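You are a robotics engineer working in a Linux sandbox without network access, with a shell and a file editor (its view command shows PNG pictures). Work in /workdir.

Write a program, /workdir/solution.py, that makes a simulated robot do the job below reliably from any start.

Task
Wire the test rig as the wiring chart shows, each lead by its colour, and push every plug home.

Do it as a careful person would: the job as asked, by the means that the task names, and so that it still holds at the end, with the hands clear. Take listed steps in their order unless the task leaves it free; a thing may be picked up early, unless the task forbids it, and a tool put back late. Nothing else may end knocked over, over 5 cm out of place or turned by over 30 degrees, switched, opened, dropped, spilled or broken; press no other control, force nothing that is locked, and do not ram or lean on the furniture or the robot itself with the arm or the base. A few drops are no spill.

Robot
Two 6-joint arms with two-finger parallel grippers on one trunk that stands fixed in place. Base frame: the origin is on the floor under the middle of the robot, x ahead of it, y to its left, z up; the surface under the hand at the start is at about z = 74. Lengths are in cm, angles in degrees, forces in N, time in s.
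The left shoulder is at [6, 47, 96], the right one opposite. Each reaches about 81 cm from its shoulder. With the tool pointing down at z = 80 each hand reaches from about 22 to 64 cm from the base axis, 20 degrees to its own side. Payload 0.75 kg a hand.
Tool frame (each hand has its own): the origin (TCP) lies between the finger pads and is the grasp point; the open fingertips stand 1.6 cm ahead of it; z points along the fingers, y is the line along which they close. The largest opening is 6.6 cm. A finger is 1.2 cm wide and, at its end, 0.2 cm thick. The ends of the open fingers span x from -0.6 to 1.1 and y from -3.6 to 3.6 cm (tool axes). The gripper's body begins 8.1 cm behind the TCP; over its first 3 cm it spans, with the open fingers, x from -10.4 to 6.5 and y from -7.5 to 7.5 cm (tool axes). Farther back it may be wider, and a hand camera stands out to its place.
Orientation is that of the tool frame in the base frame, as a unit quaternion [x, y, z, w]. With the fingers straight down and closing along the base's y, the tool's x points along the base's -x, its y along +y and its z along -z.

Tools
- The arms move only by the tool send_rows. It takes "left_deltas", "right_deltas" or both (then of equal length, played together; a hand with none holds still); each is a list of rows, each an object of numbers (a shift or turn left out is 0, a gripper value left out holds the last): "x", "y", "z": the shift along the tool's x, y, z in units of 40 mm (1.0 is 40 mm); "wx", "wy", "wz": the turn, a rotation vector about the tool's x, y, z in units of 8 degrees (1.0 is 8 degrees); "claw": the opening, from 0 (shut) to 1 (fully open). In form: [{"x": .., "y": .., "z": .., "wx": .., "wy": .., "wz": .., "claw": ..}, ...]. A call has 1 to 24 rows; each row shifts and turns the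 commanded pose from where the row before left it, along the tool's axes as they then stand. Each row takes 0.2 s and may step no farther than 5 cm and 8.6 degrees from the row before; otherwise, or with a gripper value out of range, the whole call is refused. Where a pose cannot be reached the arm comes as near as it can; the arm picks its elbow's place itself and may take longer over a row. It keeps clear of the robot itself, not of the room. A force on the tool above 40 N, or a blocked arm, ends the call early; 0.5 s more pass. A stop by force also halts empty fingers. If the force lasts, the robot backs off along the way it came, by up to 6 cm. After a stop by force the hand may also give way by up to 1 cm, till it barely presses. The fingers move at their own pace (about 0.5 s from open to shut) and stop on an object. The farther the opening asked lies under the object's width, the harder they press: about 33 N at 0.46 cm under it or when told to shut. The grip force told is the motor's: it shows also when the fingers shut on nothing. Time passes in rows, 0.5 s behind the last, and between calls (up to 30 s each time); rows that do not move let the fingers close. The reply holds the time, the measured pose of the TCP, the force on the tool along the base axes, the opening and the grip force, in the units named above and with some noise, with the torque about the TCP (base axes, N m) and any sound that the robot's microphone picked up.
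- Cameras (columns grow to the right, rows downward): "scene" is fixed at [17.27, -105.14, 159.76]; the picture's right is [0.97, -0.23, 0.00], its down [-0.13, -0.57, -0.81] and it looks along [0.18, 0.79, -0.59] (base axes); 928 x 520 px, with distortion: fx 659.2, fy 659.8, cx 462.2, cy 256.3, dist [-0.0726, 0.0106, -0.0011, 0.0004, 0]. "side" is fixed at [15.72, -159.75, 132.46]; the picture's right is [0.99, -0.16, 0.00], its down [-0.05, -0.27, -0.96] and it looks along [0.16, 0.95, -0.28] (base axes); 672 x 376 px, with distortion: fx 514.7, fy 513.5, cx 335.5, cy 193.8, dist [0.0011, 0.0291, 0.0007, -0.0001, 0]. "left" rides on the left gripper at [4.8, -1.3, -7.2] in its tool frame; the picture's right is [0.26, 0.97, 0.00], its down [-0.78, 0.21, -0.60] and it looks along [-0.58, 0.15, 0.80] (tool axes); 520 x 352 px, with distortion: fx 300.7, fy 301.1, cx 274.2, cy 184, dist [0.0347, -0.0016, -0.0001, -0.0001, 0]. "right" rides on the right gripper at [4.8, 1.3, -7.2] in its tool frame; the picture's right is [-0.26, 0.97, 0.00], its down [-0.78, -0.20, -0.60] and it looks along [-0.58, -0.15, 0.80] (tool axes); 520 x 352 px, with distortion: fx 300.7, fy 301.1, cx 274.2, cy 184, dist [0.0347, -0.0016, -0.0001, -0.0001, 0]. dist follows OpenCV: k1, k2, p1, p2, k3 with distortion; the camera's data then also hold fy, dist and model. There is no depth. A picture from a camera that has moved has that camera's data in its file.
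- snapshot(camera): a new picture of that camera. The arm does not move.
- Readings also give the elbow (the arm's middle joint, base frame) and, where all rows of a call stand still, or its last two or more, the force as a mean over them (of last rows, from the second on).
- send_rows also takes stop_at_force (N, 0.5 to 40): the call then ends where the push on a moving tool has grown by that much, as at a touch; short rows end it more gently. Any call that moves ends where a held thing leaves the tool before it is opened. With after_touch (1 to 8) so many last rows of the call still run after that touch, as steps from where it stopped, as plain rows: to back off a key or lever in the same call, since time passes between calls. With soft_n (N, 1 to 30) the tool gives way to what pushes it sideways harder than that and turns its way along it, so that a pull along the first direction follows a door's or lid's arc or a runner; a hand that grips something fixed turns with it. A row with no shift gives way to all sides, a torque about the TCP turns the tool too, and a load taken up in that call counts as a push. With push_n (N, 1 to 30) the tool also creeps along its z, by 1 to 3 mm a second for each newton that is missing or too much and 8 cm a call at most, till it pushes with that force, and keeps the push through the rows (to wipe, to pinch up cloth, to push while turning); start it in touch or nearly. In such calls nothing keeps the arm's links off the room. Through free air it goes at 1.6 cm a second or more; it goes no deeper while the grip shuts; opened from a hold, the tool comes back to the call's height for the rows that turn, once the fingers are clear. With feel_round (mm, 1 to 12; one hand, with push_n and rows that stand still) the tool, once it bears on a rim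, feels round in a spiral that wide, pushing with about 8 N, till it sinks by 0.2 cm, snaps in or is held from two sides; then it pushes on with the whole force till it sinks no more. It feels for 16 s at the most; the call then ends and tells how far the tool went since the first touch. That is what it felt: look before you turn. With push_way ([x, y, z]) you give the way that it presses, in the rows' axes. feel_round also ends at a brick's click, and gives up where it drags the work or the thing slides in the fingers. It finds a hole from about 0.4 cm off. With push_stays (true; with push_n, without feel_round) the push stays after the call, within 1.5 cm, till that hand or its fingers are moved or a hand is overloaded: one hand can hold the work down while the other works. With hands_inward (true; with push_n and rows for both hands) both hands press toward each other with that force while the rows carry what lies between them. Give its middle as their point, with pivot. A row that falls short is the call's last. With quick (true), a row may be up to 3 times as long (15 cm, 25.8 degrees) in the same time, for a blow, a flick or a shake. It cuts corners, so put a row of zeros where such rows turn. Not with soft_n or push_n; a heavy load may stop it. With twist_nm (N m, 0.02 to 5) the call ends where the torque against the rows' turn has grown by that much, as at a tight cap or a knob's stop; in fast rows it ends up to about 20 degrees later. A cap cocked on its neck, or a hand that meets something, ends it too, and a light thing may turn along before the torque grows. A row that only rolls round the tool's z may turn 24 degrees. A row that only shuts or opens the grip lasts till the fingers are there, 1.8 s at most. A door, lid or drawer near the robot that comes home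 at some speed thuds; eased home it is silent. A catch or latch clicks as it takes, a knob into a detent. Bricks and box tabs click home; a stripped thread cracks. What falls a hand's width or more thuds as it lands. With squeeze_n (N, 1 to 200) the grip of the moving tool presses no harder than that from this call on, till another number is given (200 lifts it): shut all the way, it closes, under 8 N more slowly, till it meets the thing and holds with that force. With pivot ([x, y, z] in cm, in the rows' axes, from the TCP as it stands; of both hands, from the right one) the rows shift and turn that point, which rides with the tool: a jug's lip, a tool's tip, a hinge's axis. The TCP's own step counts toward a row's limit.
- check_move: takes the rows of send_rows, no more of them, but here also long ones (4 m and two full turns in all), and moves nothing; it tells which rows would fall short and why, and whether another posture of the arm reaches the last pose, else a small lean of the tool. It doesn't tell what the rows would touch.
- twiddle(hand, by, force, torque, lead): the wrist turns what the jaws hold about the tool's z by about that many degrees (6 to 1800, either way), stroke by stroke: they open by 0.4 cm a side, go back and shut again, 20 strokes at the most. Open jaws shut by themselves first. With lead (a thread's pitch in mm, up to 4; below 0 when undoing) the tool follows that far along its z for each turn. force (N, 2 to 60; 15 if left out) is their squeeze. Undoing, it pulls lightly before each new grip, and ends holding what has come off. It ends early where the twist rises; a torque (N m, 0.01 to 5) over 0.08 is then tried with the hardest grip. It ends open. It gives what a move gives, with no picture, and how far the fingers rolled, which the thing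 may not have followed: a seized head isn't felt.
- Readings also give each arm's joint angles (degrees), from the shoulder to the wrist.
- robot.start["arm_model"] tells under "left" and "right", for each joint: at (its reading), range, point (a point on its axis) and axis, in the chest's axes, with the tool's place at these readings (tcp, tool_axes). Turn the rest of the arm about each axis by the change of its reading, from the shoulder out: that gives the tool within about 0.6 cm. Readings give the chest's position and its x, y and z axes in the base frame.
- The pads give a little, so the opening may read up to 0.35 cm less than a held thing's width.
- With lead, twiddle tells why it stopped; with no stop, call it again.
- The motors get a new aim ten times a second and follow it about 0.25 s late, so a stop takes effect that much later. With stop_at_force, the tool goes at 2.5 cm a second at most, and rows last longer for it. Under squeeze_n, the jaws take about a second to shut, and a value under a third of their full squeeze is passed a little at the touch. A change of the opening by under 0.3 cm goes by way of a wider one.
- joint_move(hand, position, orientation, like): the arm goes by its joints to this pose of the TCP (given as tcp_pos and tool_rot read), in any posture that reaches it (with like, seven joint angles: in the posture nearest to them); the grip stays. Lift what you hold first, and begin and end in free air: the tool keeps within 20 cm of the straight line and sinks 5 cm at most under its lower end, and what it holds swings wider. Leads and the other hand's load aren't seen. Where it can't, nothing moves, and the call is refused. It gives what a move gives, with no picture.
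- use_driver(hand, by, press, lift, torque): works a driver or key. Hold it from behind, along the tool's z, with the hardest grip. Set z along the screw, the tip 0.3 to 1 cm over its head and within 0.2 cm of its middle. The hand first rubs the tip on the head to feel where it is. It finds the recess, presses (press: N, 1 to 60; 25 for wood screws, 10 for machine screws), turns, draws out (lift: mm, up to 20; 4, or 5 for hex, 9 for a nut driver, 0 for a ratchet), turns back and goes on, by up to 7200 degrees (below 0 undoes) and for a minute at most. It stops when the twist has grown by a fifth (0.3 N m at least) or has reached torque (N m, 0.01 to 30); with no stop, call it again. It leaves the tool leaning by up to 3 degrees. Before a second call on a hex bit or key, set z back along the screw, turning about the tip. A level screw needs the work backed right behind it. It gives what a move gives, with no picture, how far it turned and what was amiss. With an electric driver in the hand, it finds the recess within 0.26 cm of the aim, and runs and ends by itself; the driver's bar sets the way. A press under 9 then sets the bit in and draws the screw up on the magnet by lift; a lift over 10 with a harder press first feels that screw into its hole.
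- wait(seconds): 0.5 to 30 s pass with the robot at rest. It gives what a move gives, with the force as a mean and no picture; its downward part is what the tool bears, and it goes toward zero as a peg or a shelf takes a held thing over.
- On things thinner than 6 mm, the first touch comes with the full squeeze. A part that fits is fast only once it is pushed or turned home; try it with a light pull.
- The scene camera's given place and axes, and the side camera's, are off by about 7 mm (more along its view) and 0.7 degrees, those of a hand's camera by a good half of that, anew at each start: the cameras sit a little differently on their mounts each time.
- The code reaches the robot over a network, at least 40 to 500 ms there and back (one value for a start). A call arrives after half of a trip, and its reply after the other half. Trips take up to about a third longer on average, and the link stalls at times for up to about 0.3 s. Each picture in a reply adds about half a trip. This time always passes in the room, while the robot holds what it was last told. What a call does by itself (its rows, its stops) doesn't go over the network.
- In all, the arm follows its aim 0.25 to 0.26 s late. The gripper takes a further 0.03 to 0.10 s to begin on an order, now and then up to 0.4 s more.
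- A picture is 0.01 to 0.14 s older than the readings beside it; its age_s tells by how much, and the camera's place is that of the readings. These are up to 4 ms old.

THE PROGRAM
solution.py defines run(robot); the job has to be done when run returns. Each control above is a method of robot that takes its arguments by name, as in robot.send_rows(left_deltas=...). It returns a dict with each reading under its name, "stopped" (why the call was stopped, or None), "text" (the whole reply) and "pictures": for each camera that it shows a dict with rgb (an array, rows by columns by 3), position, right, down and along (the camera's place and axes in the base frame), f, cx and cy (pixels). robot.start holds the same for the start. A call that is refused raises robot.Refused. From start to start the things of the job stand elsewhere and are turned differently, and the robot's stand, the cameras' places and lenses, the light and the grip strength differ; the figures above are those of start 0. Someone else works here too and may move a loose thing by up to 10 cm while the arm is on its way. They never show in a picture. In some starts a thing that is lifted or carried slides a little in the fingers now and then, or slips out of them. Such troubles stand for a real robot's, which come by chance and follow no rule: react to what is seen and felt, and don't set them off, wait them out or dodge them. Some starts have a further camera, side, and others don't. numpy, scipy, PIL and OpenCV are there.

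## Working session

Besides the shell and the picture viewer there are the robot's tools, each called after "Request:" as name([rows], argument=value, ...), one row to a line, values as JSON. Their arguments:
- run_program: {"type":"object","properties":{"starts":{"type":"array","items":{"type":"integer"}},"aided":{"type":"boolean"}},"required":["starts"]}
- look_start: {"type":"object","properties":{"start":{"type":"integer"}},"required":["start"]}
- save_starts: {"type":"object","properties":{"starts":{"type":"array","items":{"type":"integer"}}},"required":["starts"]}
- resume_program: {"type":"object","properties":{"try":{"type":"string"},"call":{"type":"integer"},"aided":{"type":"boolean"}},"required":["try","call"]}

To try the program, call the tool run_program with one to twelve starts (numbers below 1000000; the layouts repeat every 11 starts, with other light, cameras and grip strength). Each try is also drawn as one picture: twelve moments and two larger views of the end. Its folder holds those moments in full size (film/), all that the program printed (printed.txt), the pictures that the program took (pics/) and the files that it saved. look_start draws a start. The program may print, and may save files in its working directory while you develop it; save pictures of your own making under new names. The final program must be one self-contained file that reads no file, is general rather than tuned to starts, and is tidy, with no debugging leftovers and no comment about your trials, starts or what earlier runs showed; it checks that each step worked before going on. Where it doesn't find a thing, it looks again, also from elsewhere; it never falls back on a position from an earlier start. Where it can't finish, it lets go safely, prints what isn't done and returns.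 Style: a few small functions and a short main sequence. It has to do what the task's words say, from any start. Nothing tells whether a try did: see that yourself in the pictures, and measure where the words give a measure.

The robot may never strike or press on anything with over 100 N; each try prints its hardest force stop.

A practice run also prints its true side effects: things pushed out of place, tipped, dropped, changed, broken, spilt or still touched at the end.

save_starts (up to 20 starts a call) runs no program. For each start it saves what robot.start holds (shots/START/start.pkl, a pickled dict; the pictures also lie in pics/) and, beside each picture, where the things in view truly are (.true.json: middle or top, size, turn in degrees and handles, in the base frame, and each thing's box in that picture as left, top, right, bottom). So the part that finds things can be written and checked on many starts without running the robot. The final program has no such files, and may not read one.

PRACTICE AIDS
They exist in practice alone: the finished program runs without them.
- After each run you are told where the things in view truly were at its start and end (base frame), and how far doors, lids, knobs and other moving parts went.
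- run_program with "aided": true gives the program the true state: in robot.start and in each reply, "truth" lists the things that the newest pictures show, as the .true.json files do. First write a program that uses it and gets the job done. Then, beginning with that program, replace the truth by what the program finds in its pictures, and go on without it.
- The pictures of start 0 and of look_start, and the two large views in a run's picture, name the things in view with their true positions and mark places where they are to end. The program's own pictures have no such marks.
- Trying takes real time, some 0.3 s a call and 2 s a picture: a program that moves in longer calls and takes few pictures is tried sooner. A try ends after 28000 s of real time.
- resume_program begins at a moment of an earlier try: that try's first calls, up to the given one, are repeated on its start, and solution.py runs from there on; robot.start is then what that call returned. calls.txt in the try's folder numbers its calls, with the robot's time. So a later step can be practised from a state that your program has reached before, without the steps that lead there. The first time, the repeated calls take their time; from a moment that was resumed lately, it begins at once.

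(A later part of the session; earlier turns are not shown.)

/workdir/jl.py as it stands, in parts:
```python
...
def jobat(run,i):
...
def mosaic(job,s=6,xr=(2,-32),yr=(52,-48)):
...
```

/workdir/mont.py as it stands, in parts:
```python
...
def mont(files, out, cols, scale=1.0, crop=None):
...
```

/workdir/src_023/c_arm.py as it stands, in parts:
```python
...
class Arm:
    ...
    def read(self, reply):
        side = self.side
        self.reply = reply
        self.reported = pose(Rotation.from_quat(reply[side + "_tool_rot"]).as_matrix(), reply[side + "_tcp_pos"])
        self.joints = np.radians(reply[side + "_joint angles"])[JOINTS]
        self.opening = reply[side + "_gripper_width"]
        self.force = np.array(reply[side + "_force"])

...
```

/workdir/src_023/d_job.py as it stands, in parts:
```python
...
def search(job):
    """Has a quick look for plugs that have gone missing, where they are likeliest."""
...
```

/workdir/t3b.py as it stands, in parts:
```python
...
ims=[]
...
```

```bash
cd /workdir; cat src/a_head.py src/c_arm.py
```

```text
"""Wires the test rig as its wiring chart shows.

Each hand calibrates itself against the rig's sockets, so all work is planned in the rig's
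frame: the origin is on the table under the controller's middle socket, x points into the
sockets, y to the left and z up. Lengths are in cm. Poses are 4x4 matrices. A plug's frame
sits in the middle of its body, with x towards its nose.
"""
from collections import Counter, namedtuple
from copy import copy
from functools import cache
from itertools import combinations, permutations, product

import cv2
import numpy as np
from scipy.spatial.transform import Rotation

TABLE_Z, TIME_LIMIT = 74.0, 1600

# The make of the rig: each device's middle, width, height with its knobs, face colour and kinds of socket.
GREY, YELLOW, WHITE = (115, 118, 120), (205, 165, 20), (205, 203, 198)
BLACK, BLUE, STEEL = (42, 43, 47), (28, 75, 150), (150, 152, 156)
DEVICES = [
    ("SUPPLY", 37.96, 9.47, 7.47, GREY, ("dc", "dc")),
    ("SCANNER", 26.45, 9.18, 9.7, YELLOW, ("dc", "net")),
    ("CAMERA", 16.70, 5.86, 9.7, WHITE, ("usb",)),
    ("CONTROLLER", 0.0, 23.0, 8.12, BLACK, ("dc", "net", "usb", "usb", "net")),
    ("FORCE", -16.70, 5.85, 6.25, BLUE, ("usb",)),
    ("DRIVE", -26.41, 9.08, 10.0, BLACK, ("net", "jack")),
    ("STOP", -36.32, 6.30, 9.7, YELLOW, ("jack",)),
]
SOCKET_PITCH, SOCKET_Z, PLATE, FOOT_Z = 4.4, 3.15, (2.85, 2.46), 0.11
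Socket = namedtuple("Socket", "name kind face y")
SOCKETS = [Socket(f"{name} socket {i + 1}", kind, face, middle + SOCKET_PITCH * ((len(kinds) - 1) / 2 - i))
           for name, middle, _, _, face, kinds in DEVICES for i, kind in enumerate(kinds)]

# The make of the plugs: the body's width and height, the nose's length, the hole's width and height.
Make = namedtuple("Make", "width height nose hole")
MAKES = {
    "dc": Make(1.3, 1.3, 1.0, (0.63, 0.63)),
    "jack": Make(1.2, 1.2, 1.4, (0.42, 0.42)),
    "usb": Make(1.8, 1.2, 1.0, (1.34, 0.57)),
    "net": Make(1.6, 1.4, 1.4, (1.31, 0.91)),
    "usb on edge": Make(1.2, 1.8, 1.0, (0.57, 1.34)),
}
BODY, RELIEF, ROUNDING, CABLE_WIDTH, CABLE_LENGTH = 2.8, 1.0, 0.22, 0.4, 38.0
HUES = {"red": 0, "orange": 25, "yellow": 51, "green": 130, "blue": 215, "purple": 268}
COLOURS = [*HUES, "white"]
LOOKALIKES = {"yellow": YELLOW, "white": WHITE, "blue": BLUE}


# ---------------------------------------------------------------- geometry

def pose(rotation=np.eye(3), position=(0, 0, 0)):
    matrix = np.eye(4)
    matrix[:3, :3], matrix[:3, 3] = rotation, position
    return matrix


def shift(x=0.0, y=0.0, z=0.0):
    return pose(position=(x, y, z))


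def turn(axis, degrees):
    return pose(Rotation.from_euler(axis, degrees, degrees=True).as_matrix())


def nudge(step):
    """The pose for a rotation vector followed by a shift."""
    return pose(cv2.Rodrigues(np.array(step[:3], float))[0], step[3:])


def step_between(start, end):
    """The rotation vector and shift that lead from one pose to another, in the first one's axes."""
    change = np.linalg.solve(start, end)
    return np.r_[Rotation.from_matrix(change[:3, :3]).as_rotvec(), change[:3, 3]]


def carry(frame, points):
    return np.asarray(points, float) @ frame[:3, :3].T + frame[:3, 3]


def unit(vectors):
    return vectors / (np.linalg.norm(vectors, axis=-1, keepdims=True) + 1e-9)


def heading(frame):
    return np.degrees(np.arctan2(frame[1, 0], frame[0, 0]))


def dip(frame):
    return -np.degrees(np.arcsin(frame[2, 0]))


def distance(first, second):
    return np.linalg.norm(first[:3, 3] - second[:3, 3])


def grid(*axes):
    """All combinations of the values given for each axis, one to a row."""
    return np.stack(np.meshgrid(*axes, indexing="ij"), -1).reshape(-1, len(axes))


def spread(degrees, centimetres):
    """The covariance of a pose step from its standard deviations."""
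    return np.diag(np.r_[np.radians(np.broadcast_to(degrees, 3)), np.broadcast_to(centimetres, 3)] ** 2)


def derivative(function, at, delta=1e-4):
    base = function(at)
    return np.stack([(function(at + delta * axis) - base) / delta for axis in np.eye(len(at))], -1)


def tool_pose(position, yaw=0.0, tilt=0.0):
    """Fingers down, leaning forward by tilt, with the hand's camera behind them."""
    return shift(*position) @ turn("z", yaw) @ turn("y", 180 - tilt)


def straight_line(start, end, pace):
    """Tool poses at most so far apart; the hand never turns by way of facing the robot."""
    down = turn("y", 180)
    first, last = (np.r_[Rotation.from_matrix((each @ down)[:3, :3]).as_euler("ZYX"), each[:3, 3]] for each in (start, end))
    count = int(max(np.linalg.norm((last - first)[3:]) / pace, np.degrees(np.linalg.norm((last - first)[:3])) / 7)) + 1
    return [pose(Rotation.from_euler("ZYX", point[:3]).as_matrix(), point[3:]) @ down
            for point in np.linspace(first, last, count + 1)[1:]]


# ---------------------------------------------------------------- the arms

JOINTS = [0, 1, 3, 4, 5, 6]
# How far a joint's command leads it when it moves, and how far each N cm of load bends it.
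FRICTION_PLAY = np.radians([0.17, 0.8, 0.5, 0.1, 0.15, 0.1])
SOFTNESS = np.radians(0.01) / np.array([1.4, 5.0, 4.0, 1.5, 3.0, 1.0])
# What a hand has to learn: its joints' offsets, its camera's mount and where the rig stands.
CALIBRATION_SPREAD = np.r_[np.radians([1.2, 0.8, 0.6, 4.0, 1.8, 2.5]), np.radians([0.35] * 3), [0.35] * 3,
                           np.radians([0.15, 0.15, 2.0]), 4.0, 4.0, 0.25]
VIEW_SLACK = spread(0.08, 0.03)
FULL_OPENING, TRAVEL_HEIGHT = 6.6, 9.0


class Mishap(Exception):
    """A step didn't work out."""


class Arm:
    """One arm, moved in the rig's frame and corrected by what its camera sees."""

    def __init__(self, robot, side):
        self.robot, self.side = robot, side
        self.sign = 1 if side == "left" else -1
        model = robot.start["arm_model"][side]
        chest = pose(np.array(robot.start["chest axes"]).T, robot.start["chest position"])
        self.pivots = carry(chest, model["point"])[JOINTS]
        self.axes = unit(np.array(model["axis"])[JOINTS]) @ chest[:3, :3].T
        self.rest = np.radians(model["at"])[JOINTS]
        self.limits = np.radians(model["range"])[JOINTS]
        self.rest_pose = chest @ pose(Rotation.from_matrix(np.array(model["tool_axes"]).T).as_matrix(), model["tcp"])
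        self.read(robot.start)
        self.lead, self.strain, self.told, self.sounds = np.zeros(6), np.zeros(6), None, Counter()
        camera = View(robot.start["pictures"][side], self.joints, self.opening).reported
        self.mount = np.linalg.solve(self.reported, camera)
        self.forget()

    def forget(self):
        self.calibration = np.zeros(18)
        self.covariance = np.diag(CALIBRATION_SPREAD ** 2)
        self.rig_guess = shift(54, 4, TABLE_Z)

    def read(self, reply):
        side = self.side
        self.reply = reply
        self.reported = pose(Rotation.from_quat(reply[side + "_tool_rot"]).as_matrix(), reply[side + "_tcp_pos"])
        self.joints = np.radians(reply[side + "_joint angles"])[JOINTS]
        self.opening = reply[side + "_gripper_width"]
        self.force = np.array(reply[side + "_force"])

    # Kinematics

    def chain(self, joints):
        """The tool's pose in the base frame, and how each joint turns and shifts it along its own axes."""
        frame, pivots, axes = np.eye(4), [], []
        for pivot, axis, angle in zip(self.pivots, self.axes, joints - self.rest):
            pivots.append(carry(frame, pivot))
            axes.append(frame[:3, :3] @ axis)
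            rotation = cv2.Rodrigues(axis * angle)[0]
            frame = frame @ pose(rotation, pivot - rotation @ pivot)
        tool, axes = frame @ self.rest_pose, np.array(axes)
        return tool, np.c_[axes @ tool[:3, :3], np.cross(axes, tool[:3, 3] - pivots) @ tool[:3, :3]].T

    def correction(self, joints, calibration):
        """Takes a pose as reported at these joint readings to the true one in the rig's frame."""
        rig = self.rig_guess @ nudge(calibration[12:])
        return np.linalg.solve(rig, self.chain(joints + calibration[:6])[0]) @ np.linalg.inv(self.chain(joints)[0])

    @property
    def tool(self):
        return self.correction(self.joints, self.calibration) @ self.reported

    @property
    def flipped(self):
        return self.joints[4] < 0 or abs(self.joints[3]) > np.radians(125)

    @property
    def shoulder(self):
        return carry(np.linalg.inv(self.rig_guess @ nudge(self.calibration[12:])), self.pivots[1])

    def tool_in_camera(self, calibration=None):
        calibration = self.calibration if calibration is None else calibration
        return np.linalg.inv(self.mount @ nudge(calibration[6:12]))

    def camera(self, view, calibration):
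        return self.correction(view.joints, calibration) @ view.reported @ nudge(calibration[6:12])

    def solve(self, target):
        """The joint readings for a true tool pose, elbow up; one that is too far off is drawn nearer."""
        goal = self.rig_guess @ nudge(self.calibration[12:]) @ target
        wrist = carry(goal, np.linalg.solve(self.rest_pose, np.r_[self.pivots[4], 1])[:3])
        shoulder, elbow, rest_wrist = self.pivots[[1, 2, 4]]
        upper, fore = np.linalg.norm(elbow - shoulder), np.linalg.norm(rest_wrist - elbow)

        def posture(point):
            dx, dy, dz = point - shoulder
            length = np.sqrt(dx * dx + dy * dy + dz * dz)
            lift = np.arccos(np.clip((upper ** 2 + length ** 2 - fore ** 2) / (2 * upper * length), -1, 1))
            bend = np.arccos(np.clip((upper ** 2 + fore ** 2 - length ** 2) / (2 * upper * fore), -1, 1))
            return np.array([-self.sign * np.arctan2(dy, dx), -np.arcsin(dz / length) - lift, bend * -1])

        excess = unit(wrist - shoulder) * max(np.linalg.norm(wrist - shoulder) - (upper + fore - 0.8), 0)
        goal, wrist = shift(*-excess) @ goal, wrist - excess
        joints = np.r_[self.rest[:3] + posture(wrist) - posture(rest_wrist), 0, 0, 0]
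        straight = self.chain(joints)[0][:3, :3]
        roll, pitch = self.chain(joints)[1][:3, 3], self.chain(joints)[1][:3, 4]
        frame = np.c_[pitch, np.cross(roll, pitch), roll]
        angles = Rotation.from_matrix(frame.T @ straight.T @ goal[:3, :3] @ frame).as_euler("ZXZ")
        joints[3:] = angles * (1, 1, np.sign(self.chain(joints)[1][:3, 5] @ roll))
        for _ in range(3):
            tool, slope = self.chain(joints)
            joints += np.linalg.solve(slope.T @ slope + 1e-4 * np.eye(6), slope.T @ step_between(tool, goal))
        return joints - self.calibration[:6]

    def margin(self, target, twist=80):
        """How far a pose stays from the joints' ends, a stretched elbow and a wrist that may flip, in degrees."""
        joints = self.solve(target)
        room = np.minimum(joints - self.limits[:, 0], self.limits[:, 1] - joints).min()
        elbow, forearm, wrist = np.degrees(joints[2:5])
        return min(np.degrees(room), elbow - 25, twist - abs(forearm), wrist - max(10, 0.6 * abs(forearm) - 33))

    # Motion

    def send(self, rows):
        for first in range(0, len(rows), 24):
            try:
                self.read(self.robot.send_rows(**{self.side + "_deltas": rows[first:first + 24]}))
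            except self.robot.Refused as refusal:
                raise Mishap(refusal) from refusal
            self.sounds.update(sound for sound in ("snap", "pop") if sound in self.reply["text"].partition("heard")[2])
            if self.reply["stopped"]:
                self.lead, self.strain = np.zeros(6), np.zeros(6)
                raise Mishap(self.reply["stopped"])

    def move(self, *targets, pace=3.0, claw=None, push=0.0):
        """Goes straight through true tool poses, taking up each joint's friction as it reverses.

        On the last leg the joints are wound up so as to push squarely towards the rig, by so many N.
        A tool that is pushing goes on from where it was told to be.
        """
        start, joints = self.told if self.strain.any() else (self.tool, self.solve(self.tool))
        aims, strain = [joints + self.lead + self.strain], self.strain
        for target in targets:
            line = straight_line(start, target, pace)
            for count, point in enumerate(line, 1):
                change = self.solve(point) - joints
                change[(change * self.lead <= 0) & (abs(change) < np.radians(0.12))] = 0
                lead = np.where(change != 0, np.sign(change) * FRICTION_PLAY, self.lead)
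                if len(aims) == 1 and abs(lead - self.lead).max() > np.radians(0.3):
                    aims.append(joints + lead + strain)
                joints, self.lead = joints + change, lead
                if target is targets[-1]:
                    load = self.chain(joints + self.calibration[:6])[1][3:].T @ (push * target[0, :3])
                    self.strain = strain * (1 - count / len(line)) + SOFTNESS * load * count / len(line)
                aims.append(joints + lead + self.strain)
            start = target
        self.told = start, joints
        commands = [self.chain(aim)[0] for aim in aims]
        rows = [row for pair in zip(commands, commands[1:]) for row in rows_for(step_between(*pair))]
        if claw is not None:
            rows[0]["claw"] = claw / FULL_OPENING
        self.send(rows)

    def travel(self, target, height=TRAVEL_HEIGHT, **options):
        """Goes to a pose by way of free air, above the plugs and back from the rig."""
        ends = self.tool, target
        raised = [shift(min(-6.5 - end[0, 3], 0), 0, max(height - end[2, 3], 0)) @ end for end in ends]
        self.move(*(raised if distance(*ends) > 4 else []), target, pace=4, **options)

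    def grip(self, opening):
        self.send([{"claw": float(np.clip(opening / FULL_OPENING, 0, 1))}])

    def unwind(self, target):
        """Swings a wrist that has flipped over back to its usual posture, at a pose in free air."""
        joints = self.solve(target)
        goal = self.chain(joints)[0]
        try:
            self.read(self.robot.joint_move(hand=self.side, position=goal[:3, 3].tolist(),
                                            orientation=Rotation.from_matrix(goal[:3, :3]).as_quat().tolist(),
                                            like=np.insert(np.degrees(joints), 2, 0).tolist()))
        except self.robot.Refused as refusal:
            raise Mishap(refusal) from refusal

    # Looking

    def picture(self):
        view = View(self.robot.snapshot(camera=self.side)["pictures"][self.side], self.joints, self.opening)
        view.pose = self.camera(view, self.calibration)
        return view

    def learn(self, predict, measured, information):
        """Updates the calibration from a measured pose that predict() derives from it."""
        start = estimate = self.calibration
        for _ in range(3):
            slope = derivative(lambda trial: step_between(measured, predict(trial)), estimate)
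            error = step_between(measured, predict(estimate)) + slope @ (start - estimate)
            doubt = slope @ self.covariance @ slope.T + np.linalg.inv(information + 1e-4 * np.eye(6))
            gain = self.covariance @ slope.T @ np.linalg.inv(doubt)
            estimate = start - gain @ error
        self.calibration, self.covariance = estimate, self.covariance - gain @ slope @ self.covariance

    def learn_mount(self, views):
        """Finds how the camera sits from the outline of the open fingers."""
        view = View(views[0].picture, views[0].joints, views[0].opening)
        backdrop = np.percentile([other.rgb.mean(2) for other in views], 75, axis=0)
        image = (100 * np.log(backdrop + 60)).astype(np.float32)
        outline = finger_outline(view.opening)
        fit = fit_outline(view, image, self.tool_in_camera(), lambda _: outline, spread(0.35, 0.5),
                          (30, 24, 16, 10, 6, 3, 3))
        if fit.share > 0.6:
            self.learn(self.tool_in_camera, fit.pose, fit.information)
        return fit.share > 0.6

    def register(self, view):
        """Matches the rig's sockets in a view, learns from it and places the view; tells whether it did."""
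        def predict(calibration):
            return np.linalg.inv(self.camera(view, calibration))

        guess = predict(self.calibration)
        view.pose = np.linalg.inv(guess)
        slope = derivative(lambda trial: step_between(guess, predict(trial)), self.calibration)
        lever = derivative(lambda step: step_between(guess, nudge(step) @ guess), np.zeros(6))
        slack = lever @ VIEW_SLACK @ lever.T
        covariance = slope @ self.covariance @ slope.T + slack
        seen = RIG.points[view.sees(view.project(RIG.points))]
        if len(seen) < 30:
            return False
        wander = derivative(lambda step: view.pixels(guess @ nudge(step), seen), np.zeros(6))
        doubt = np.sqrt(np.median(np.einsum("nij,jk,nik->n", wander, covariance, wander)))
        for widening, least_points, least_share in ((1, 30, 0.5), (8, 60, 0.75)):
            allowed = widening ** 2 * covariance
            starts = [guess] if widening * doubt < 3 else rig_guesses(view, guess, allowed, int(min(3 * widening * doubt, 200)))
            fits = [fit_outline(view, view.rgb, start, lambda _: RIG, allowed, (7, 4, 3, 2)) for start in starts]
            fit = max(fits, key=lambda each: each.agreeing)
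            note("reg", widening, round(doubt, 1), fit.agreeing, round(fit.share, 2), np.round(view.pose[:3, 3] - np.linalg.inv(fit.pose)[:3, 3], 2), quiet=fit.share > 0.6 and widening == 1)
            if fit.agreeing >= least_points and fit.share >= least_share:
                self.learn(predict, fit.pose, np.linalg.inv(np.linalg.inv(fit.information + 1e-4 * np.eye(6)) + slack))
                view.pose = self.camera(view, self.calibration)
                return True
            if doubt > 3:
                break
        return False

    def past_fingers(self, view):
        return view.without(self.tool_in_camera(), finger_solids(view.opening))


def rows_for(step):
    """Rows of send_rows for one step of the commanded pose."""
    count = int(max(np.linalg.norm(step[3:]) / 4.6, np.degrees(np.linalg.norm(step[:3])) / 8.2)) + 1
    part = step / count
    values = np.r_[np.degrees(part[:3]) / 8, part[3:] / 4]
    return [dict(zip(("wx", "wy", "wz", "x", "y", "z"), map(float, values))) for _ in range(count)]
```

```bash
cd /workdir; cat od.py; cat nt.sh; cat sq.py; cat sg.py; cat jl.py; cat mk.sh; ls runs/023_start39 | head -30; du -sh runs; df -h . | tail -1
```

```text
"""python od.py RUNPREFIX starts... : one line a start: sequence of actions"""
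import sys,re,os,glob
for run in sorted(glob.glob(f'runs/{sys.argv[1]}_start*'),key=lambda r:int(r.split('start')[1])):
    s=run.split('start')[1]
    if sys.argv[2:] and s not in sys.argv[2:]: continue
    out=[];t=0
    for l in open(run+'/notes.txt'):
        w=l.split()
        if len(w)<2: continue
        if w[1]=='PLAN': t=w[-2]
        if w[1]=='DO':
            m=re.search(r'along=(?:np.float64\()?([-\d.]+)\)?, tilt=(\d+)',l) or re.search(r'\(([-\d.]+) (\d+)',l); al=float(m.group(1))
            col=re.search(r'(red|orange|yellow|green|blue|purple|white) \[\s*([-\d.]+)\s+([-\d.]+)',l)
            out.append(f' {w[0]}:{col.group(1)[:2]}({float(col.group(2)):.0f},{float(col.group(3)):.0f})'+(f'c{-al:.0f}' if al<-1.4 else ''))
        elif w[1] in('IN','MISS','lay','ROLL','MISHAP','POP','GONE','PRESS'):
            out.append({'IN':'+','MISS':'m','lay':'L','ROLL':'R','MISHAP':'!','POP':' POP','GONE':' GONE','PRESS':' PRESS'}[w[1]])
    print(s,f'[{t}s]',''.join(out)[:int(os.environ.get('W',620))])
#!/bin/bash
# nt.sh RUN a b
awk -v a=${2:-0} -v b=${3:-99999} '$1>=a && $1<=b' runs/$1/notes.txt | grep -E "^[0-9]+ (DO|lay|MISHAP|MISS|ROLL|GONE|POP|PRESS|gaps|survey|back|grip) ?" | sed -e 's/False/F/g; s/True/T/g' | awk '{ if ($2=="grip") printf(" g%s",$3); else if ($2=="back") printf(" back"); else printf("\n%s", substr($0,1,130)) }'; echo
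import glob
"""python sq.py cols scale RUN:i,j,... : the last look before each of these calls, upright, with the planned grip if a DO is there"""
from jl import *
import sys,re
cols=int(sys.argv[1]); sc=float(sys.argv[2]); ims=[]
for a in sys.argv[3:]:
    run,ii=a.split(':'); run=run if '_' in run else sorted(glob.glob(f'runs/*_start{run}'))[-1][5:]; V=views(run)
    dos={int(l.split()[0]):l for l in open(f'runs/{run}/notes.txt') if l.split()[1:2]==['DO']}
    for i in map(int,ii.split(',')):
        k=max(k for k in V if k<=i and V[k]['kind']=='look'); v=gv(run,k); lines=[]; txt=run.split('start')[1]
        if i in dos:
            m=re.search(r'DO \w+ \((\S+) (\d+) (\w+)\) (\w+) (\w+) (\S+) (\w+) \[\s*(\S+)\s+(\S+)\s+(\S+?)\s*\] (\S+)',dos[i]); al=float(m[1]); xy=np.array([float(m[8]),float(m[9])])
            txt+=f' {m[7][:2]} {al:.1f} {m[4][0]}{m[5][0]} {m[6]}'; foot=shift(*xy)@turn('z',float(m[11]))
            if al<-1.4:
                job=jobat(run,i); p=min(job.loose(m[7]),key=lambda p:np.linalg.norm(p.pose[:2,3]-xy))
                foot=min(trace_cable(job,p),key=lambda t:abs(t[0]+al))[1]@shift(-al)
            lines=[carry(foot,[(al,y,0.3) for y in (-1,1)])]
        ims.append(draw(v,[],lines,txt))
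mont(ims,'v/a.png',cols,sc)
"""python sg.py cols scale RUN:i,... : raw last snapshot at or before each call, upright"""
import sys,glob
from rl import *
ims=[]
for a in sys.argv[3:]:
    run,ii=a.split(':'); run=run if '_' in run else sorted(glob.glob(f'runs/*_start{run}'))[-1][5:]; log=rload(run,False)
    for i in map(int,ii.split(',')):
        while log[i][0]!='snapshot': i-=1
        im=cv2.imread(list(log[i][2]['pictures'].values())[0]['file'])[::-1,::-1].copy()
        cv2.putText(im,f'{run.split("start")[1]}:{i}',(4,22),0,0.8,(0,255,255),2); ims.append(im)
mont(ims,'v/a.png',int(sys.argv[1]),float(sys.argv[2]))
from vl import *
exec(open('src/d_job.py').read())
import time,functools
@functools.lru_cache(60)
def gv(run,i): return getview(run,i)
@functools.lru_cache(4)
def startof(run):
    st=rload(run,False)[0][2]
    for p in st['pictures'].values(): p['rgb']=cv2.imread(p['file'])[...,::-1].copy()
    return st
def paint(job):
    for v in job.views[::-1]:
        s=shows_well(v,CELLS); job.table[:,s]=colours_in(v,CELLS[s])
def jobat(run,i):
    V=views(run); i=max(k for k in V if k<=i); d=V[i]
    r=Fake(); r.start=startof(run); job=Job(r); by={s.name:s for s in SOCKETS}
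    job.wiring={by[n]:c for n,c in d['wiring'].items()}; job.done={by[n] for n in d['done']}; job.setbacks=Counter(d['setbacks'])
    job.views=[gv(run,k) for k in d['views']]; paint(job); job.plugs=[Plug(c,k,p,q,gv(run,j)) for c,k,p,q,j in d['plugs']]
    for a,s in zip(job.arms,d['arms']): a.__dict__.update(s)
    job.parked={a for a in job.arms if a.side in d['parked']}; job.index=i
    return job

def mosaic(job,s=6,xr=(2,-32),yr=(52,-48)):
    ys,xs=np.meshgrid(np.arange(yr[0],yr[1],-1/s),np.arange(xr[0],xr[1],-1/s)); P=np.dstack([xs,ys,0.4+0*xs])
    im=np.zeros(P.shape,np.uint8); want=np.ones(xs.shape,bool)
    for v in job.views:
        m=want&shows_well(v,P); im[m]=sample(v.picture['rgb'],v.project(P[m]))[:,::-1]; want&=~m
    for v in job.views:
        m=want&v.sees(v.project(P)); im[m]=0.5*sample(v.picture['rgb'],v.project(P[m]))[:,::-1]; want&=~m
    px=lambda p:(int((yr[0]-p[1])*s),int((xr[0]-p[0])*s))
    for k in SOCKETS: cv2.circle(im,px((0.8,k.y)),5,BGR[job.wiring[k]],-1 if k in job.done else 1)
    return im,px
BGR=dict(red=(0,0,255),orange=(0,140,255),yellow=(0,255,255),green=(0,200,0),blue=(255,80,0),purple=(255,0,160),white=(255,255,255))
def first_plan(run):
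    for l in open(f'runs/{run}/notes.txt'):
        t=l.split()
        if t[1]=='PLAN': return int(t[0])
#!/bin/bash
cd /workdir; python build.py src/d_job.py devnote.py devrec.py && python -m py_compile solution.py && python -m pyflakes solution.py 2>/dev/null | head
calls.txt
film
film.png
log.pkl
notes.txt
pics
printed.txt
solution.py
views.pkl
2.7G	runs
/dev/vda        252G  4.5G   77G   6% /
```

```bash
cd /workdir; python - <<'E'
import re
s=open('od.py').read()
s=s.replace("""+(f'c{-al:.0f}' if al<-1.4 else ''))""","""+(f'c{-al:.0f}' if al<-1.4 else '')+('C' if 'CLEAR' in l else ''))""")
s=s.replace("""'GONE','PRESS'):""","""'GONE','PRESS','doubt'):""").replace("""'PRESS':' PRESS'}""","""'PRESS':' PRESS','doubt':' ?'}""")
open('od.py','w').write(s)
E
W=1800 python od.py 023
```

```text
33 [1165s]  49:re(-7,41)CL 65:re(-7,35)CL 82:or(-8,16)+ 105:or(-10,11)+ 131:gr(-7,-43)CL 147:gr(-7,-37)CL 163:ye(-5,-21)+ 189:ye(-3,-17)+ 214:pu(-6,-1)CL 228:wh(-9,-7)+ 257:wh(-10,-12)m+ 293:pu(-13,-4)+ 320:pu(-3,4)c9L 335:pu(-5,-7)mm+ 376:bl(-18,24)+ 401:bl(-15,17)m+ 432:re(-6,50)+ 457:gr(-7,-46)+ ? ? ? 493:re(-7,45)c9L POP GONE GONE 529:or(-8,32)+ 552:re(-10,43)+ 577:re(-8,28)c5L 592:re(-15,25)+ 617:gr(-7,-40)c13L! POP GONE 653:ye(-3,-28)+ 676:gr(-8,-38)c9L 693:gr(-7,-27)c4L 708:gr(-15,-30)LR 723:gr(-16,-29)+
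34 [752s]  49:re(-10,34)CL 63:re(-16,26)CL 77:re(-10,41)CL 93:or(-5,18)+ 116:or(-6,12)+ 142:gr(-8,-44)CL 158:gr(-8,-37)CL 172:ye(-10,-27)+ 197:ye(-13,-22)+ 221:pu(-9,-1)CL 237:wh(-8,-9)+ 265:wh(-11,-14)+ 293:pu(-7,2)+ 317:pu(-11,5)+ 342:re(-6,33)+ 368:re(-19,24)+ 394:bl(-14,20)L POP GONE 429:re(-11,11)+ 454:bl(-21,24)+ 480:bl(-13,18)+ 506:gr(-6,-46)+ 531:gr(-7,-41)+
35 [782s]  49:bl(-3,26)CL 67:re(-5,44)CL 83:re(-6,38)CL 99:or(-12,18)+ 122:or(-11,12)+ 145:wh(-5,-7)L 161:wh(-7,-9)+ 188:wh(-5,-12)+ 212:ye(-7,-25)CL 226:gr(-13,-33)+ 251:gr(-14,-40)+ 275:ye(-5,-29)+ 301:ye(-10,-20)+ ? 329:pu(-3,6)CL 345:bl(-6,24)+ 369:bl(-2,33)+ ? ? 402:pu(-3,-1)c14L 419:pu(-12,-6)+ 444:pu(-14,4)L 460:pu(-6,-3)+ 486:re(-8,47)+ 509:re(-6,42)+ PRESS PRESS
36 [1032s]  49:or(-4,5)CL 68:gr(-4,-32)CL 85:or(-6,11)CL 99:bl(-10,20)+ 123:bl(-8,26)+ 146:re(-5,33)+ 169:re(-8,38)+ 194:or(-6,-5)+ ? 223:wh(-3,-8)m+ 257:wh(-3,-13)+ 282:gr(-6,-24)+ 306:gr(-7,-37)+ 336:ye(-13,-18)c7L 352:ye(-16,-27)m+ 384:ye(-14,-16)m! 425:pu(-12,-4)+ 450:pu(-10,2)c3L 465:pu(-12,-4)+ 490:ye(-2,-29)! 504:ye(-2,-29)m+ 536:or(-3,6)c11L GONE POP GONE 575:wh(-6,20)+ 600:wh(-3,1)c3L 615:wh(-10,-0)+ ? ? ? ? ? 650:or(-9,11)c10L POP GONE 693:bl(-18,36)+ 716:or(-11,26)L 730:or(-15,33)+
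37 [815s]  49:or(-15,10)CL 63:bl(-7,21)+ 87:or(-15,5)CL 102:bl(-10,26)+ 126:re(-10,38)+ 149:re(-12,30)L 165:re(-8,9)+ 189:gr(-2,-44)CL 203:gr(-3,-38)CL 220:ye(-7,-22)+ 245:ye(-5,-20)m+ 280:wh(-11,-16)CL 297:pu(-4,-3)+ 322:pu(-5,-9)+ 347:or(-19,2)+ ? 374:or(-6,13)+ 398:wh(-13,-10)c9L! 419:wh(-19,-8)+ POP GONE 457:wh(-11,-17)CL 471:pu(-5,-8)+ 495:wh(-8,-12)+ 520:gr(-6,-46)+ 543:gr(-7,-40)c7L 558:gr(-12,-24)+
38 [1457s]  50:gr(-9,-43)CL 66:gr(-7,-37)CL 80:ye(-12,-24)+ 105:ye(-8,-18)+ 128:wh(-8,-7)CL 143:pu(-4,-2)+ 169:pu(-3,4)+ 196:or(-11,9)L 213:or(-6,42)+ 236:or(-13,7)+ 260:bl(-4,11)m+ 291:bl(-4,17)+ 318:wh(-9,-13)mmmm+ 375:wh(-6,-9)c12L 391:wh(-5,5)c6L 406:wh(-7,12)+ 432:gr(-8,-46)m+ 464:gr(-6,-40)LR 479:gr(-13,-42)c10L POP GONE 513:gr(-13,-28)LR 527:gr(-13,-19)LR 541:gr(-15,-17)LR ? 557:ye(-3,-24)c7L 572:ye(-5,-23)+ 597:gr(-14,-20)LR 611:gr(-14,-19)LR 625:gr(-17,-16)LR 639:gr(-14,-20)LR ? 659:re(-10,38)c14L! 680:re(-14,42)+ 703:re(-13,41)+ 727:gr(-15,-16)LR 743:gr(-16,-16)c3L 758:gr(-18,-17)LR 772:gr(-16,-18)LR 786:gr(-15,-16)LR 800:gr(-18,-15)LR 814:gr(-14,-17)c13L 830:gr(-11,-22)LR 844:gr(-15,-20)LR 858:gr(-15,-16)LR 872:gr(-18,-16)LR 886:gr(-14,-20)LR 902:gr(-15,-17)c12L 917:gr(-11,-22)+ PRESS
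39 [1582s]  49:bl(-7,20)CL 66:gr(-4,-31)CL 81:ye(-14,-25)+ 108:ye(-12,-18)+ 133:or(-13,13)L 150:pu(-5,-2)CL 164:pu(-5,-2)CL 178:pu(-5,-2)L 194:re(-11,38)+ 217:re(-9,40)+ 240:bl(-8,26)CL 254:or(-11,18)+ 278:or(-11,11)+ 302:wh(-8,-10)+ 329:wh(-11,-13)+ 355:pu(-7,-6)L 369:pu(-10,-8)L 384:pu(-12,-12)+ 410:pu(-2,2)c9L 426:pu(-5,-4)m+ 457:bl(-9,23)+ 480:bl(-6,13)L 496:bl(-10,6)+ 525:gr(-4,-25)+ ? ? ? ? ? ? ? ? ? ? ? ? ? ? ? ? ?
40 [1564s]  50:gr(-2,-43)CL 64:gr(-3,-37)CL 79:ye(-9,-25)+ 105:ye(-6,-20)+ 129:pu(-3,-2)CL 143:pu(-3,4)CL 162:wh(-12,-8)CL 180:bl(-3,23)+ 205:bl(-4,29)+ 228:or(-12,16)CL 242:or(-9,11)CL 258:re(-4,36)+ 284:pu(-8,-10)mmL 320:pu(-5,-14)+ 345:pu(-2,-5)+ 369:or(-10,16)+ 392:re(-5,33)L 406:re(-10,36)+ 431:or(-11,9)+ 457:wh(-11,-19)L 472:wh(-9,-9)m+ 508:wh(-6,-23)L GONE POP 538:pu(-2,-15)+ 564:wh(-7,-19)L 582:wh(-12,-7)LR 596:wh(-13,-6)LR 610:wh(-14,-8)LR 624:wh(-13,-6)LR 638:wh(-15,-8)LR 653:wh(-13,-6)LR POP GONE 691:gr(-6,-41)+ 716:gr(-7,-40)+ ? ? ? 752:wh(-17,-7)LR 767:wh(-12,5)c5L 782:wh(-11,6)L POP GONE 815:bl(-9,-0)+ 844:wh(-16,5)! 859:wh(-16,5)c6L 882:wh(-9,5)+ PRESS
41 [1398s]  49:bl(-4,28)CL 63:re(-10,43)CL 79:or(-4,18)m+ 109:or(-5,12)+ 132:pu(-4,-1)CL 146:wh(-6,-8)+ 174:wh(-9,-13)+ 202:ye(-6,-23)CL 216:gr(-11,-36)+ 240:gr(-10,-40)+ 264:ye(-4,-29)m+ 297:ye(-6,-19)+ 324:pu(-6,5)+ 349:bl(-6,24)+ 374:bl(-8,39)+ 399:pu(-5,-1)L POP GONE 435:wh(-14,-8)LR 449:pu(-4,1)CL 463:wh(-17,-6)LR 480:pu(-11,-7)LR 494:pu(-15,-11)+ 525:re(-13,37)+ 553:re(-12,41)+ 580:wh(-16,-15)LR 624:wh(-20,-10)LR 638:wh(-15,-13)LR 653:wh(-21,-9)LR 667:wh(-16,-12)LR 681:wh(-21,-9)LR 821:wh(-15,-12)LR 837:wh(-20,-10)LR 852:wh(-16,-12)L 923:wh(-19,-11)LR 937:wh(-19,-10)LR
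42 [847s]  49:or(-10,8)CL 63:re(-8,33)+ 87:re(-11,38)m+ 123:bl(-8,26)CL 137:or(-6,13)+ 161:or(-10,5)+ 184:pu(-4,-3)CL 201:pu(-4,-2)L 216:wh(-14,-6)CL 232:gr(-12,-37)CL 246:gr(-15,-31)CL 262:ye(-6,-28)+ 289:ye(-3,-23)+ 315:pu(-7,-3)+ 340:pu(-3,3)L 355:pu(-6,2)+ 381:bl(-11,25)+ 405:bl(-8,20)+ 431:wh(-16,-5)c3L 448:wh(-19,-1)+ 476:wh(-12,-11)mm+ 517:gr(-14,-40)+ 541:gr(-12,-42)+
43 [1580s]  50:gr(-7,-39)CL 66:gr(-6,-33)CL 82:ye(-15,-25)+ 108:ye(-15,-19)L 124:ye(-14,-26)m+ 156:pu(-8,-1)CL 171:pu(-14,-8)+ 195:pu(-4,6)L 209:pu(-5,5)L 223:pu(-5,2)L 237:pu(-6,-1)L 252:pu(-5,4)+ 279:re(-5,41)CL 295:bl(-10,18)+ 319:re(-6,35)+ 344:re(-7,41)+ 368:wh(-8,-9)L 382:wh(-5,-22)CL 398:gr(-7,-46)+ 423:gr(-6,-40)+ 453:wh(-14,-8)+ POP GONE 493:wh(-15,-19)! 507:pu(-7,-8)+ 531:wh(-16,-21)L 546:wh(-18,-14)L 565:wh(-18,-17)L 582:wh(-18,-11)LR 602:wh(-18,-13)c3L 617:wh(-10,-14)c5L 633:wh(-15,-12)LR POP GONE 666:gr(-3,-22)c3L ? ? ? ? 697:gr(-8,-23)c5L ? ? 720:gr(-12,-23)c3L 740:wh(-15,-13)+ 770:bl(-1,15)c10L 784:bl(-3,13)c9L 805:or(-1,10)c7! 818:bl(-8,11)L POP GONE 856:bl(-19,7)c7L
```

```bash
cd /workdir; ./nt.sh 023_start41 395 940 | cut -c1-170 | head -70; python sq.py 4 0.75 41:435,463,580,624,638,653,667,681
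```

```text
399 DO left (0.50 34 T) F F 6.78 purple [-4.62 -1.15  1.18] 174.80 -18.29  g0.16
404 lay [-4.43 -1.25] 175.29 [-13.5  -4.5] 85.29
411 POP
417 GONE CONTROLLER socket 3
428 gaps [ 0.08 -0.01 -0.01  0.14 -0.04  0.03  0.02  0.01 -0.04  0.01]
430 survey re(-13,37,-27) re(-14,44,-50) wh(-14,-8,-93)? pu(-3,-0,-17) missing 0
435 DO left (-0.40 21 F) T T 0.00 white [-13.84  -7.67   1.32] -90.24 14.68  g1.99
440 lay [-13.91  -7.62] -90.63 [-18.   -4.5] -45.63
441 ROLL 1.99 -55 [T, T, T, T]
449 DO left (-0.40 26 F) T F 1.20 purple [-4.01  1.19  0.59] -0.91 1.63 (CLEAR [-14.  -4.]) g1.72
454 lay [-3.87  1.03] -1.02 [-14.  -4.] 0.00
463 DO left (-0.40 21 F) T T 0.49 white [-16.9   -5.98   0.92] -57.81 2.18  g2.01
468 lay [-16.85  -6.25] -57.82 [-19.5  -9. ] -60.00
469 ROLL 2.01 55 [T, T, T, T]
480 DO right (-0.40 21 F) T T 0.40 purple [-11.17  -6.84   1.03] -1.78 23.69  g2.02
485 lay [-11.5   -6.85] -1.66 [-15. -12.] 40.00
486 ROLL 1.68 -55 [T, T, T, T]
494 DO right (-0.40 21 F) T T 0.80 purple [-14.61 -10.95   0.98] 0.68 29.26  g1.72
525 DO left (-0.40 17 F) T T 0.00 red [-13.21  37.12   0.65] -28.92 0.34  g1.19
548 survey re(-14,44,-51) wh(-16,-15,-100) missing 0
553 DO left (0.10 26 F) T T 0.30 red [-12.04  41.32   0.64] 77.53 -0.04  g1.19
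580 DO left (-0.40 21 F) T T 0.80 white [-16.24 -14.71   0.93] -96.23 0.18  g2.00
585 lay [-16.23 -14.48] -95.86 [-19.5 -10.5] -50.86
586 ROLL 2.00 -55 [T, T, F, T]
618 survey wh(-20,-10,-95)? missing 0
624 DO left (-0.40 21 F) T T 1.20 white [-20.44 -10.16   0.92] -95.97 -1.63  g1.95
629 lay [-20.1  -10.33] -95.53 [-16.5 -12. ] -60.00
630 ROLL 1.96 55 [T, T, F, T]
638 DO left (-0.40 21 F) T T 1.60 white [-15.31 -12.92   0.58] -53.22 -0.32  g1.13 back
644 lay [-17.54  -9.94] -53.55 [-21.  -9.] -40.00
645 ROLL 1.13 -55 [T, T, F, T]
653 DO left (-0.40 21 F) T T 2.00 white [-21.18  -8.7    0.93] -79.29 -1.14  g1.12
658 lay [-20.92  -8.94] -79.06 [-16.5 -12. ] -60.00
659 ROLL 1.12 55 [T, T, F, T]
667 DO left (-0.40 21 F) T T 2.40 white [-15.72 -11.53   0.88] -32.94 0.27  g1.09
672 lay [-15.87 -11.52] -33.06 [-21.  -6.] 56.94
673 ROLL 1.09 -55 [T, T, F, F]
681 DO left (-0.40 21 F) T T 2.80 white [-20.98  -8.72   0.89] -31.15 0.07  g1.10
686 lay [-21.05  -8.89] -31.18 [-16.5 -12. ] -60.00
687 ROLL 1.10 55 [T, T, F, T]
719 survey wh(-15,-13,-3)? missing 0
747 survey wh(-15,-12,-3) missing 0
775 survey  missing 1
790 gaps [ 0.02 -0.06  0.05  0.03  0.1   0.04 -0.05  0.04 -0.01  0.03 -0.01 -0.06  0.01]
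815 survey wh(-15,-12,-3) missing 0
821 DO left (-0.40 21 F) T T 3.20 white [-14.55 -12.18   0.9 ] -8.63 0.03  g1.09 back
828 lay [-18.02 -11.75] -8.79 [-21.   -4.5] 60.00
829 ROLL 1.08 -55 [T, T, F, F]
837 DO left (-0.40 21 F) T T 3.60 white [-20.    -9.54   0.89] -20.94 0.03  g1.08
843 lay [-20.04  -9.38] -20.89 [-16.5 -12. ] -60.00
844 ROLL 1.08 55 [T, T, F, T]
852 DO left (-0.40 21 F) T T 4.00 white [-16.   -11.82   0.59] -15.23 0.01  g0.86
858 lay [-16.31 -11.52] -15.57 [-19.5  -6. ] 40.00
891 survey  missing 1
917 survey wh(-20,-11,-33)? missing 0
923 DO left (-0.40 21 F) T T 4.40 white [-19.49 -10.8    0.9 ] -32.92 -0.10  g1.09
928 lay [-19.5  -10.42] -32.74 [-21.  -3.] 57.26
929 ROLL 1.09 -55 [T, T, F, F]
937 DO left (-0.40 21 F) T T 4.80 white [-19.03  -9.67   0.6 ] -22.04 -0.36 
```

View /workdir/v/a.png

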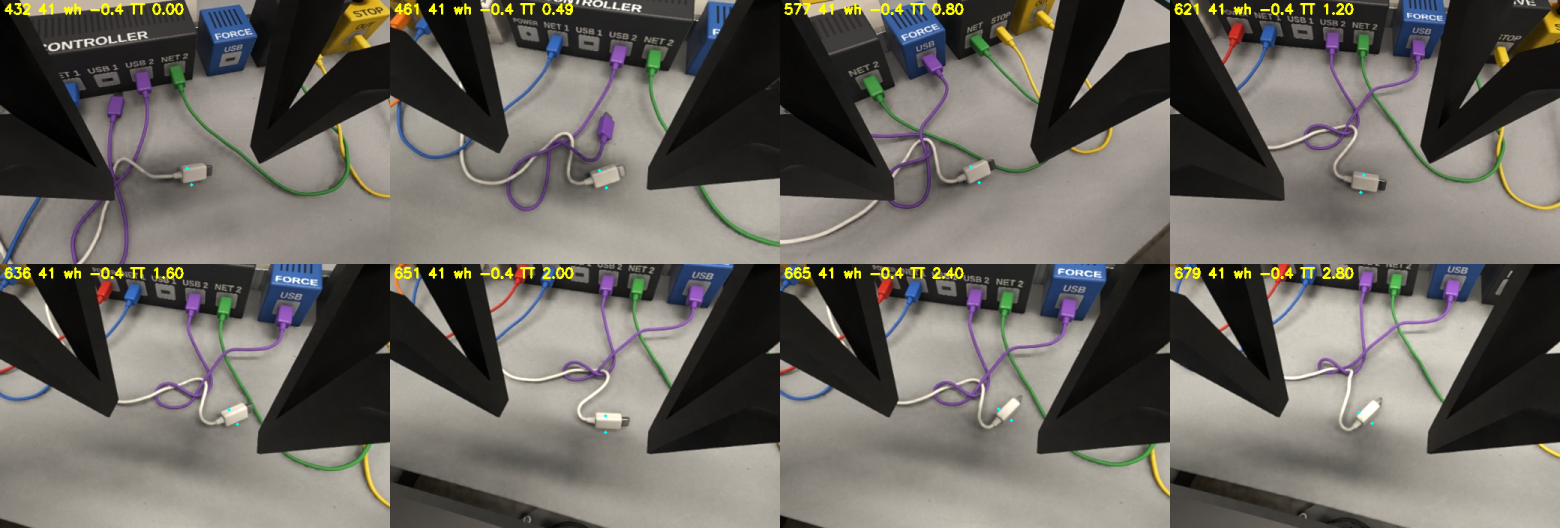

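```bash
cd /workdir; cat > sm.py <<'E'
"""python sm.py cols scale y0,y1 START:i,j,... : table mosaics at these calls"""
from jl import *
import sys,glob
cols=int(sys.argv[1]); sc=float(sys.argv[2]); y0,y1=map(float,sys.argv[3].split(',')); ims=[]
for a in sys.argv[4:]:
    run,ii=a.split(':'); run=run if '_' in run else sorted(glob.glob(f'runs/*_start{run}'))[-1][5:]
    dos={int(l.split()[0]):l for l in open(f'runs/{run}/notes.txt') if l.split()[1:2]==['DO']}
    for i in map(int,ii.split(',')):
        job=jobat(run,i); im,px=mosaic(job,int(sc),yr=(y1,y0))
        t=f'{run.split("start")[1]}:{i}'
        if i in dos:
            import re
            m=re.search(r'DO \w+ \((\S+) (\d+) (\w+)\) (\w+) (\w+) (\S+) (\w+) \[\s*(\S+)\s+(\S+)',dos[i]); t+=f' {m[7][:2]} {float(m[1]):.0f}'+('C' if 'CLEAR' in dos[i] else '')
            cv2.circle(im,px((float(m[8]),float(m[9]))),int(2.5*sc),(0,255,255),1)
        cv2.putText(im,t,(3,im.shape[0]-6),0,0.55,(0,255,255),2); ims.append(im)
mont(ims,'v/a.png',cols,1)
E
python sm.py 4 7 -28,28 41:132,146,174,202,324,349,399,435; ./nt.sh 023_start41 130 400 | cut -c1-150 | grep -A1 purple
```

```text
132 DO left (-0.40 16 F) T F 0.80 purple [-4.19 -1.36  0.58] 7.59 -1.40 (CLEAR [-6. -4.]) g1.71
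137 lay [-3.83 -1.55] 7.87 [-6. -4.] 7.87
--
324 DO left (-0.40 26 F) T T 0.00 purple [-5.63  4.78  0.59] 5.77 -2.89  g1.72
349 DO left (-0.40 21 F) T T 0.00 blue [-6.03 23.92  0.7 ] -35.44 -1.25  g1.50
--
399 DO left (0.50 34 T) F F 6.78 purple [-4.62 -1.15  1.18] 174.80 -18.29 
```

View /workdir/v/a.png

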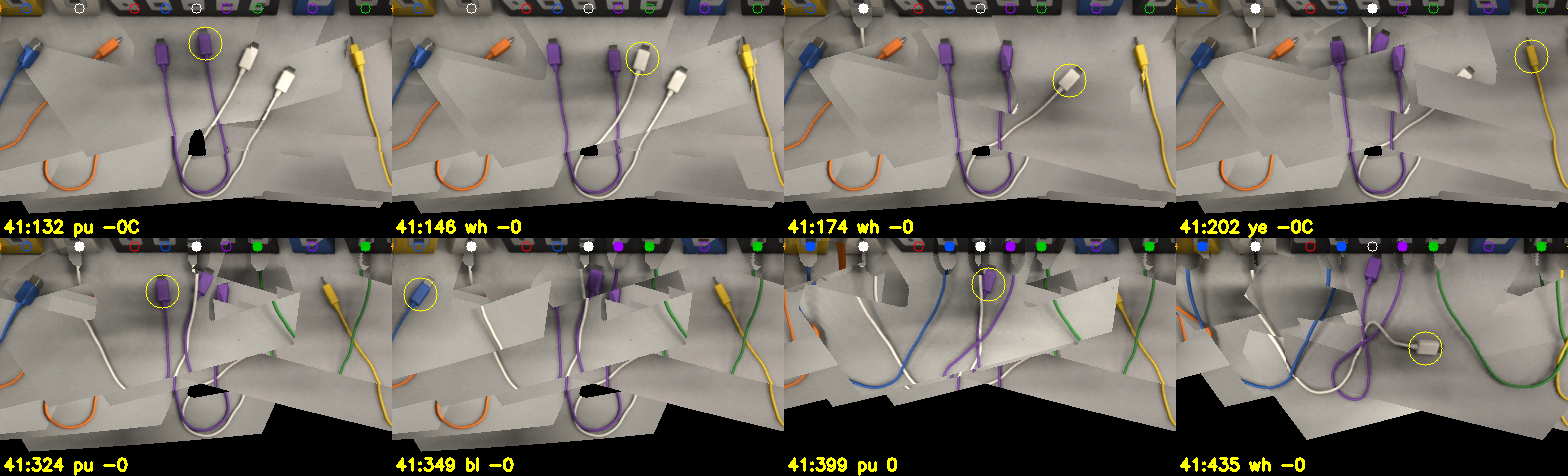

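```bash
cd /workdir; grep -E "^[0-9]+ (DO|ROLL|grip|lay)" runs/023_start38/notes.txt | awk '$1>=430 && $1<=640' | cut -c1-110 | awk '{ if ($2=="grip") printf(" g%s",$3); else if ($2=="ROLL") printf(" R%s %s%s%s%s",$4,$5,$6,$7,$8); else if ($2=="lay") printf(" -> %s",$NF); else printf("\n%s", $0) }' | sed 's/False/F/g; s/True/T/g'; python sq.py 4 0.75 38:464,479,513,527,541,597,611,625,639,727,758,917
```

```text
432 DO right (-0.40 17 F) T T 0.00 green [ -8.49 -45.94   0.67] -20.68 -1.40  g1.50
464 DO right (0.10 26 F) T T 5.88 green [ -5.78 -39.51   0.71] -32.04 -0.52  g1.29 -> -31.51 R-55 [T,T,F,F]
479 DO right (-9.80 2 F) F F 5.65 green [-12.93 -41.64   0.7 ] -60.40 -0.00  g0.26 -> 24.70
513 DO right (0.50 21 F) T T 1.65 green [-12.63 -28.15   0.71] -5.94 -1.26  g1.33 -> 60.00 R55 [T,T,T,T]
527 DO right (-0.40 17 F) T T 0.60 green [-12.89 -19.14   0.72] 40.10 -0.94  g1.29 -> 60.00 R-55 [T,T,F,T]
541 DO right (-0.40 21 F) T T 1.00 green [-14.54 -17.03   0.7 ] 61.12 -1.66  g1.34 -> 60.94 R55 [T,T,T,T]
557 DO right (-7.30 10 F) T F 2.88 yellow [ -3.2  -23.89   0.61] 0.47 0.05  g0.33 -> -20.00
572 DO right (-0.40 21 F) T T 3.01 yellow [ -5.43 -22.96   0.62] 22.40 0.14  g1.10
597 DO right (-0.40 21 F) T T 1.40 green [-13.61 -20.45   0.71] 94.64 -0.55  g1.28 -> 60.00 R-55 [T,T,F,T]
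611 DO right (-0.40 21 F) T T 1.80 green [-14.24 -18.67   0.7 ] 75.61 -0.84  g1.30 -> 75.84 R55 [T,T,F,F]
625 DO right (-0.40 21 F) T T 2.20 green [-17.04 -16.27   0.71] 92.50 -0.74  g1.31 -> 20.00 R-55 [T,T,F,F]
639 DO right (-0.40 17 F) T T 2.60 green [-13.68 -19.73   0.72] 47.35 -0.56 
```

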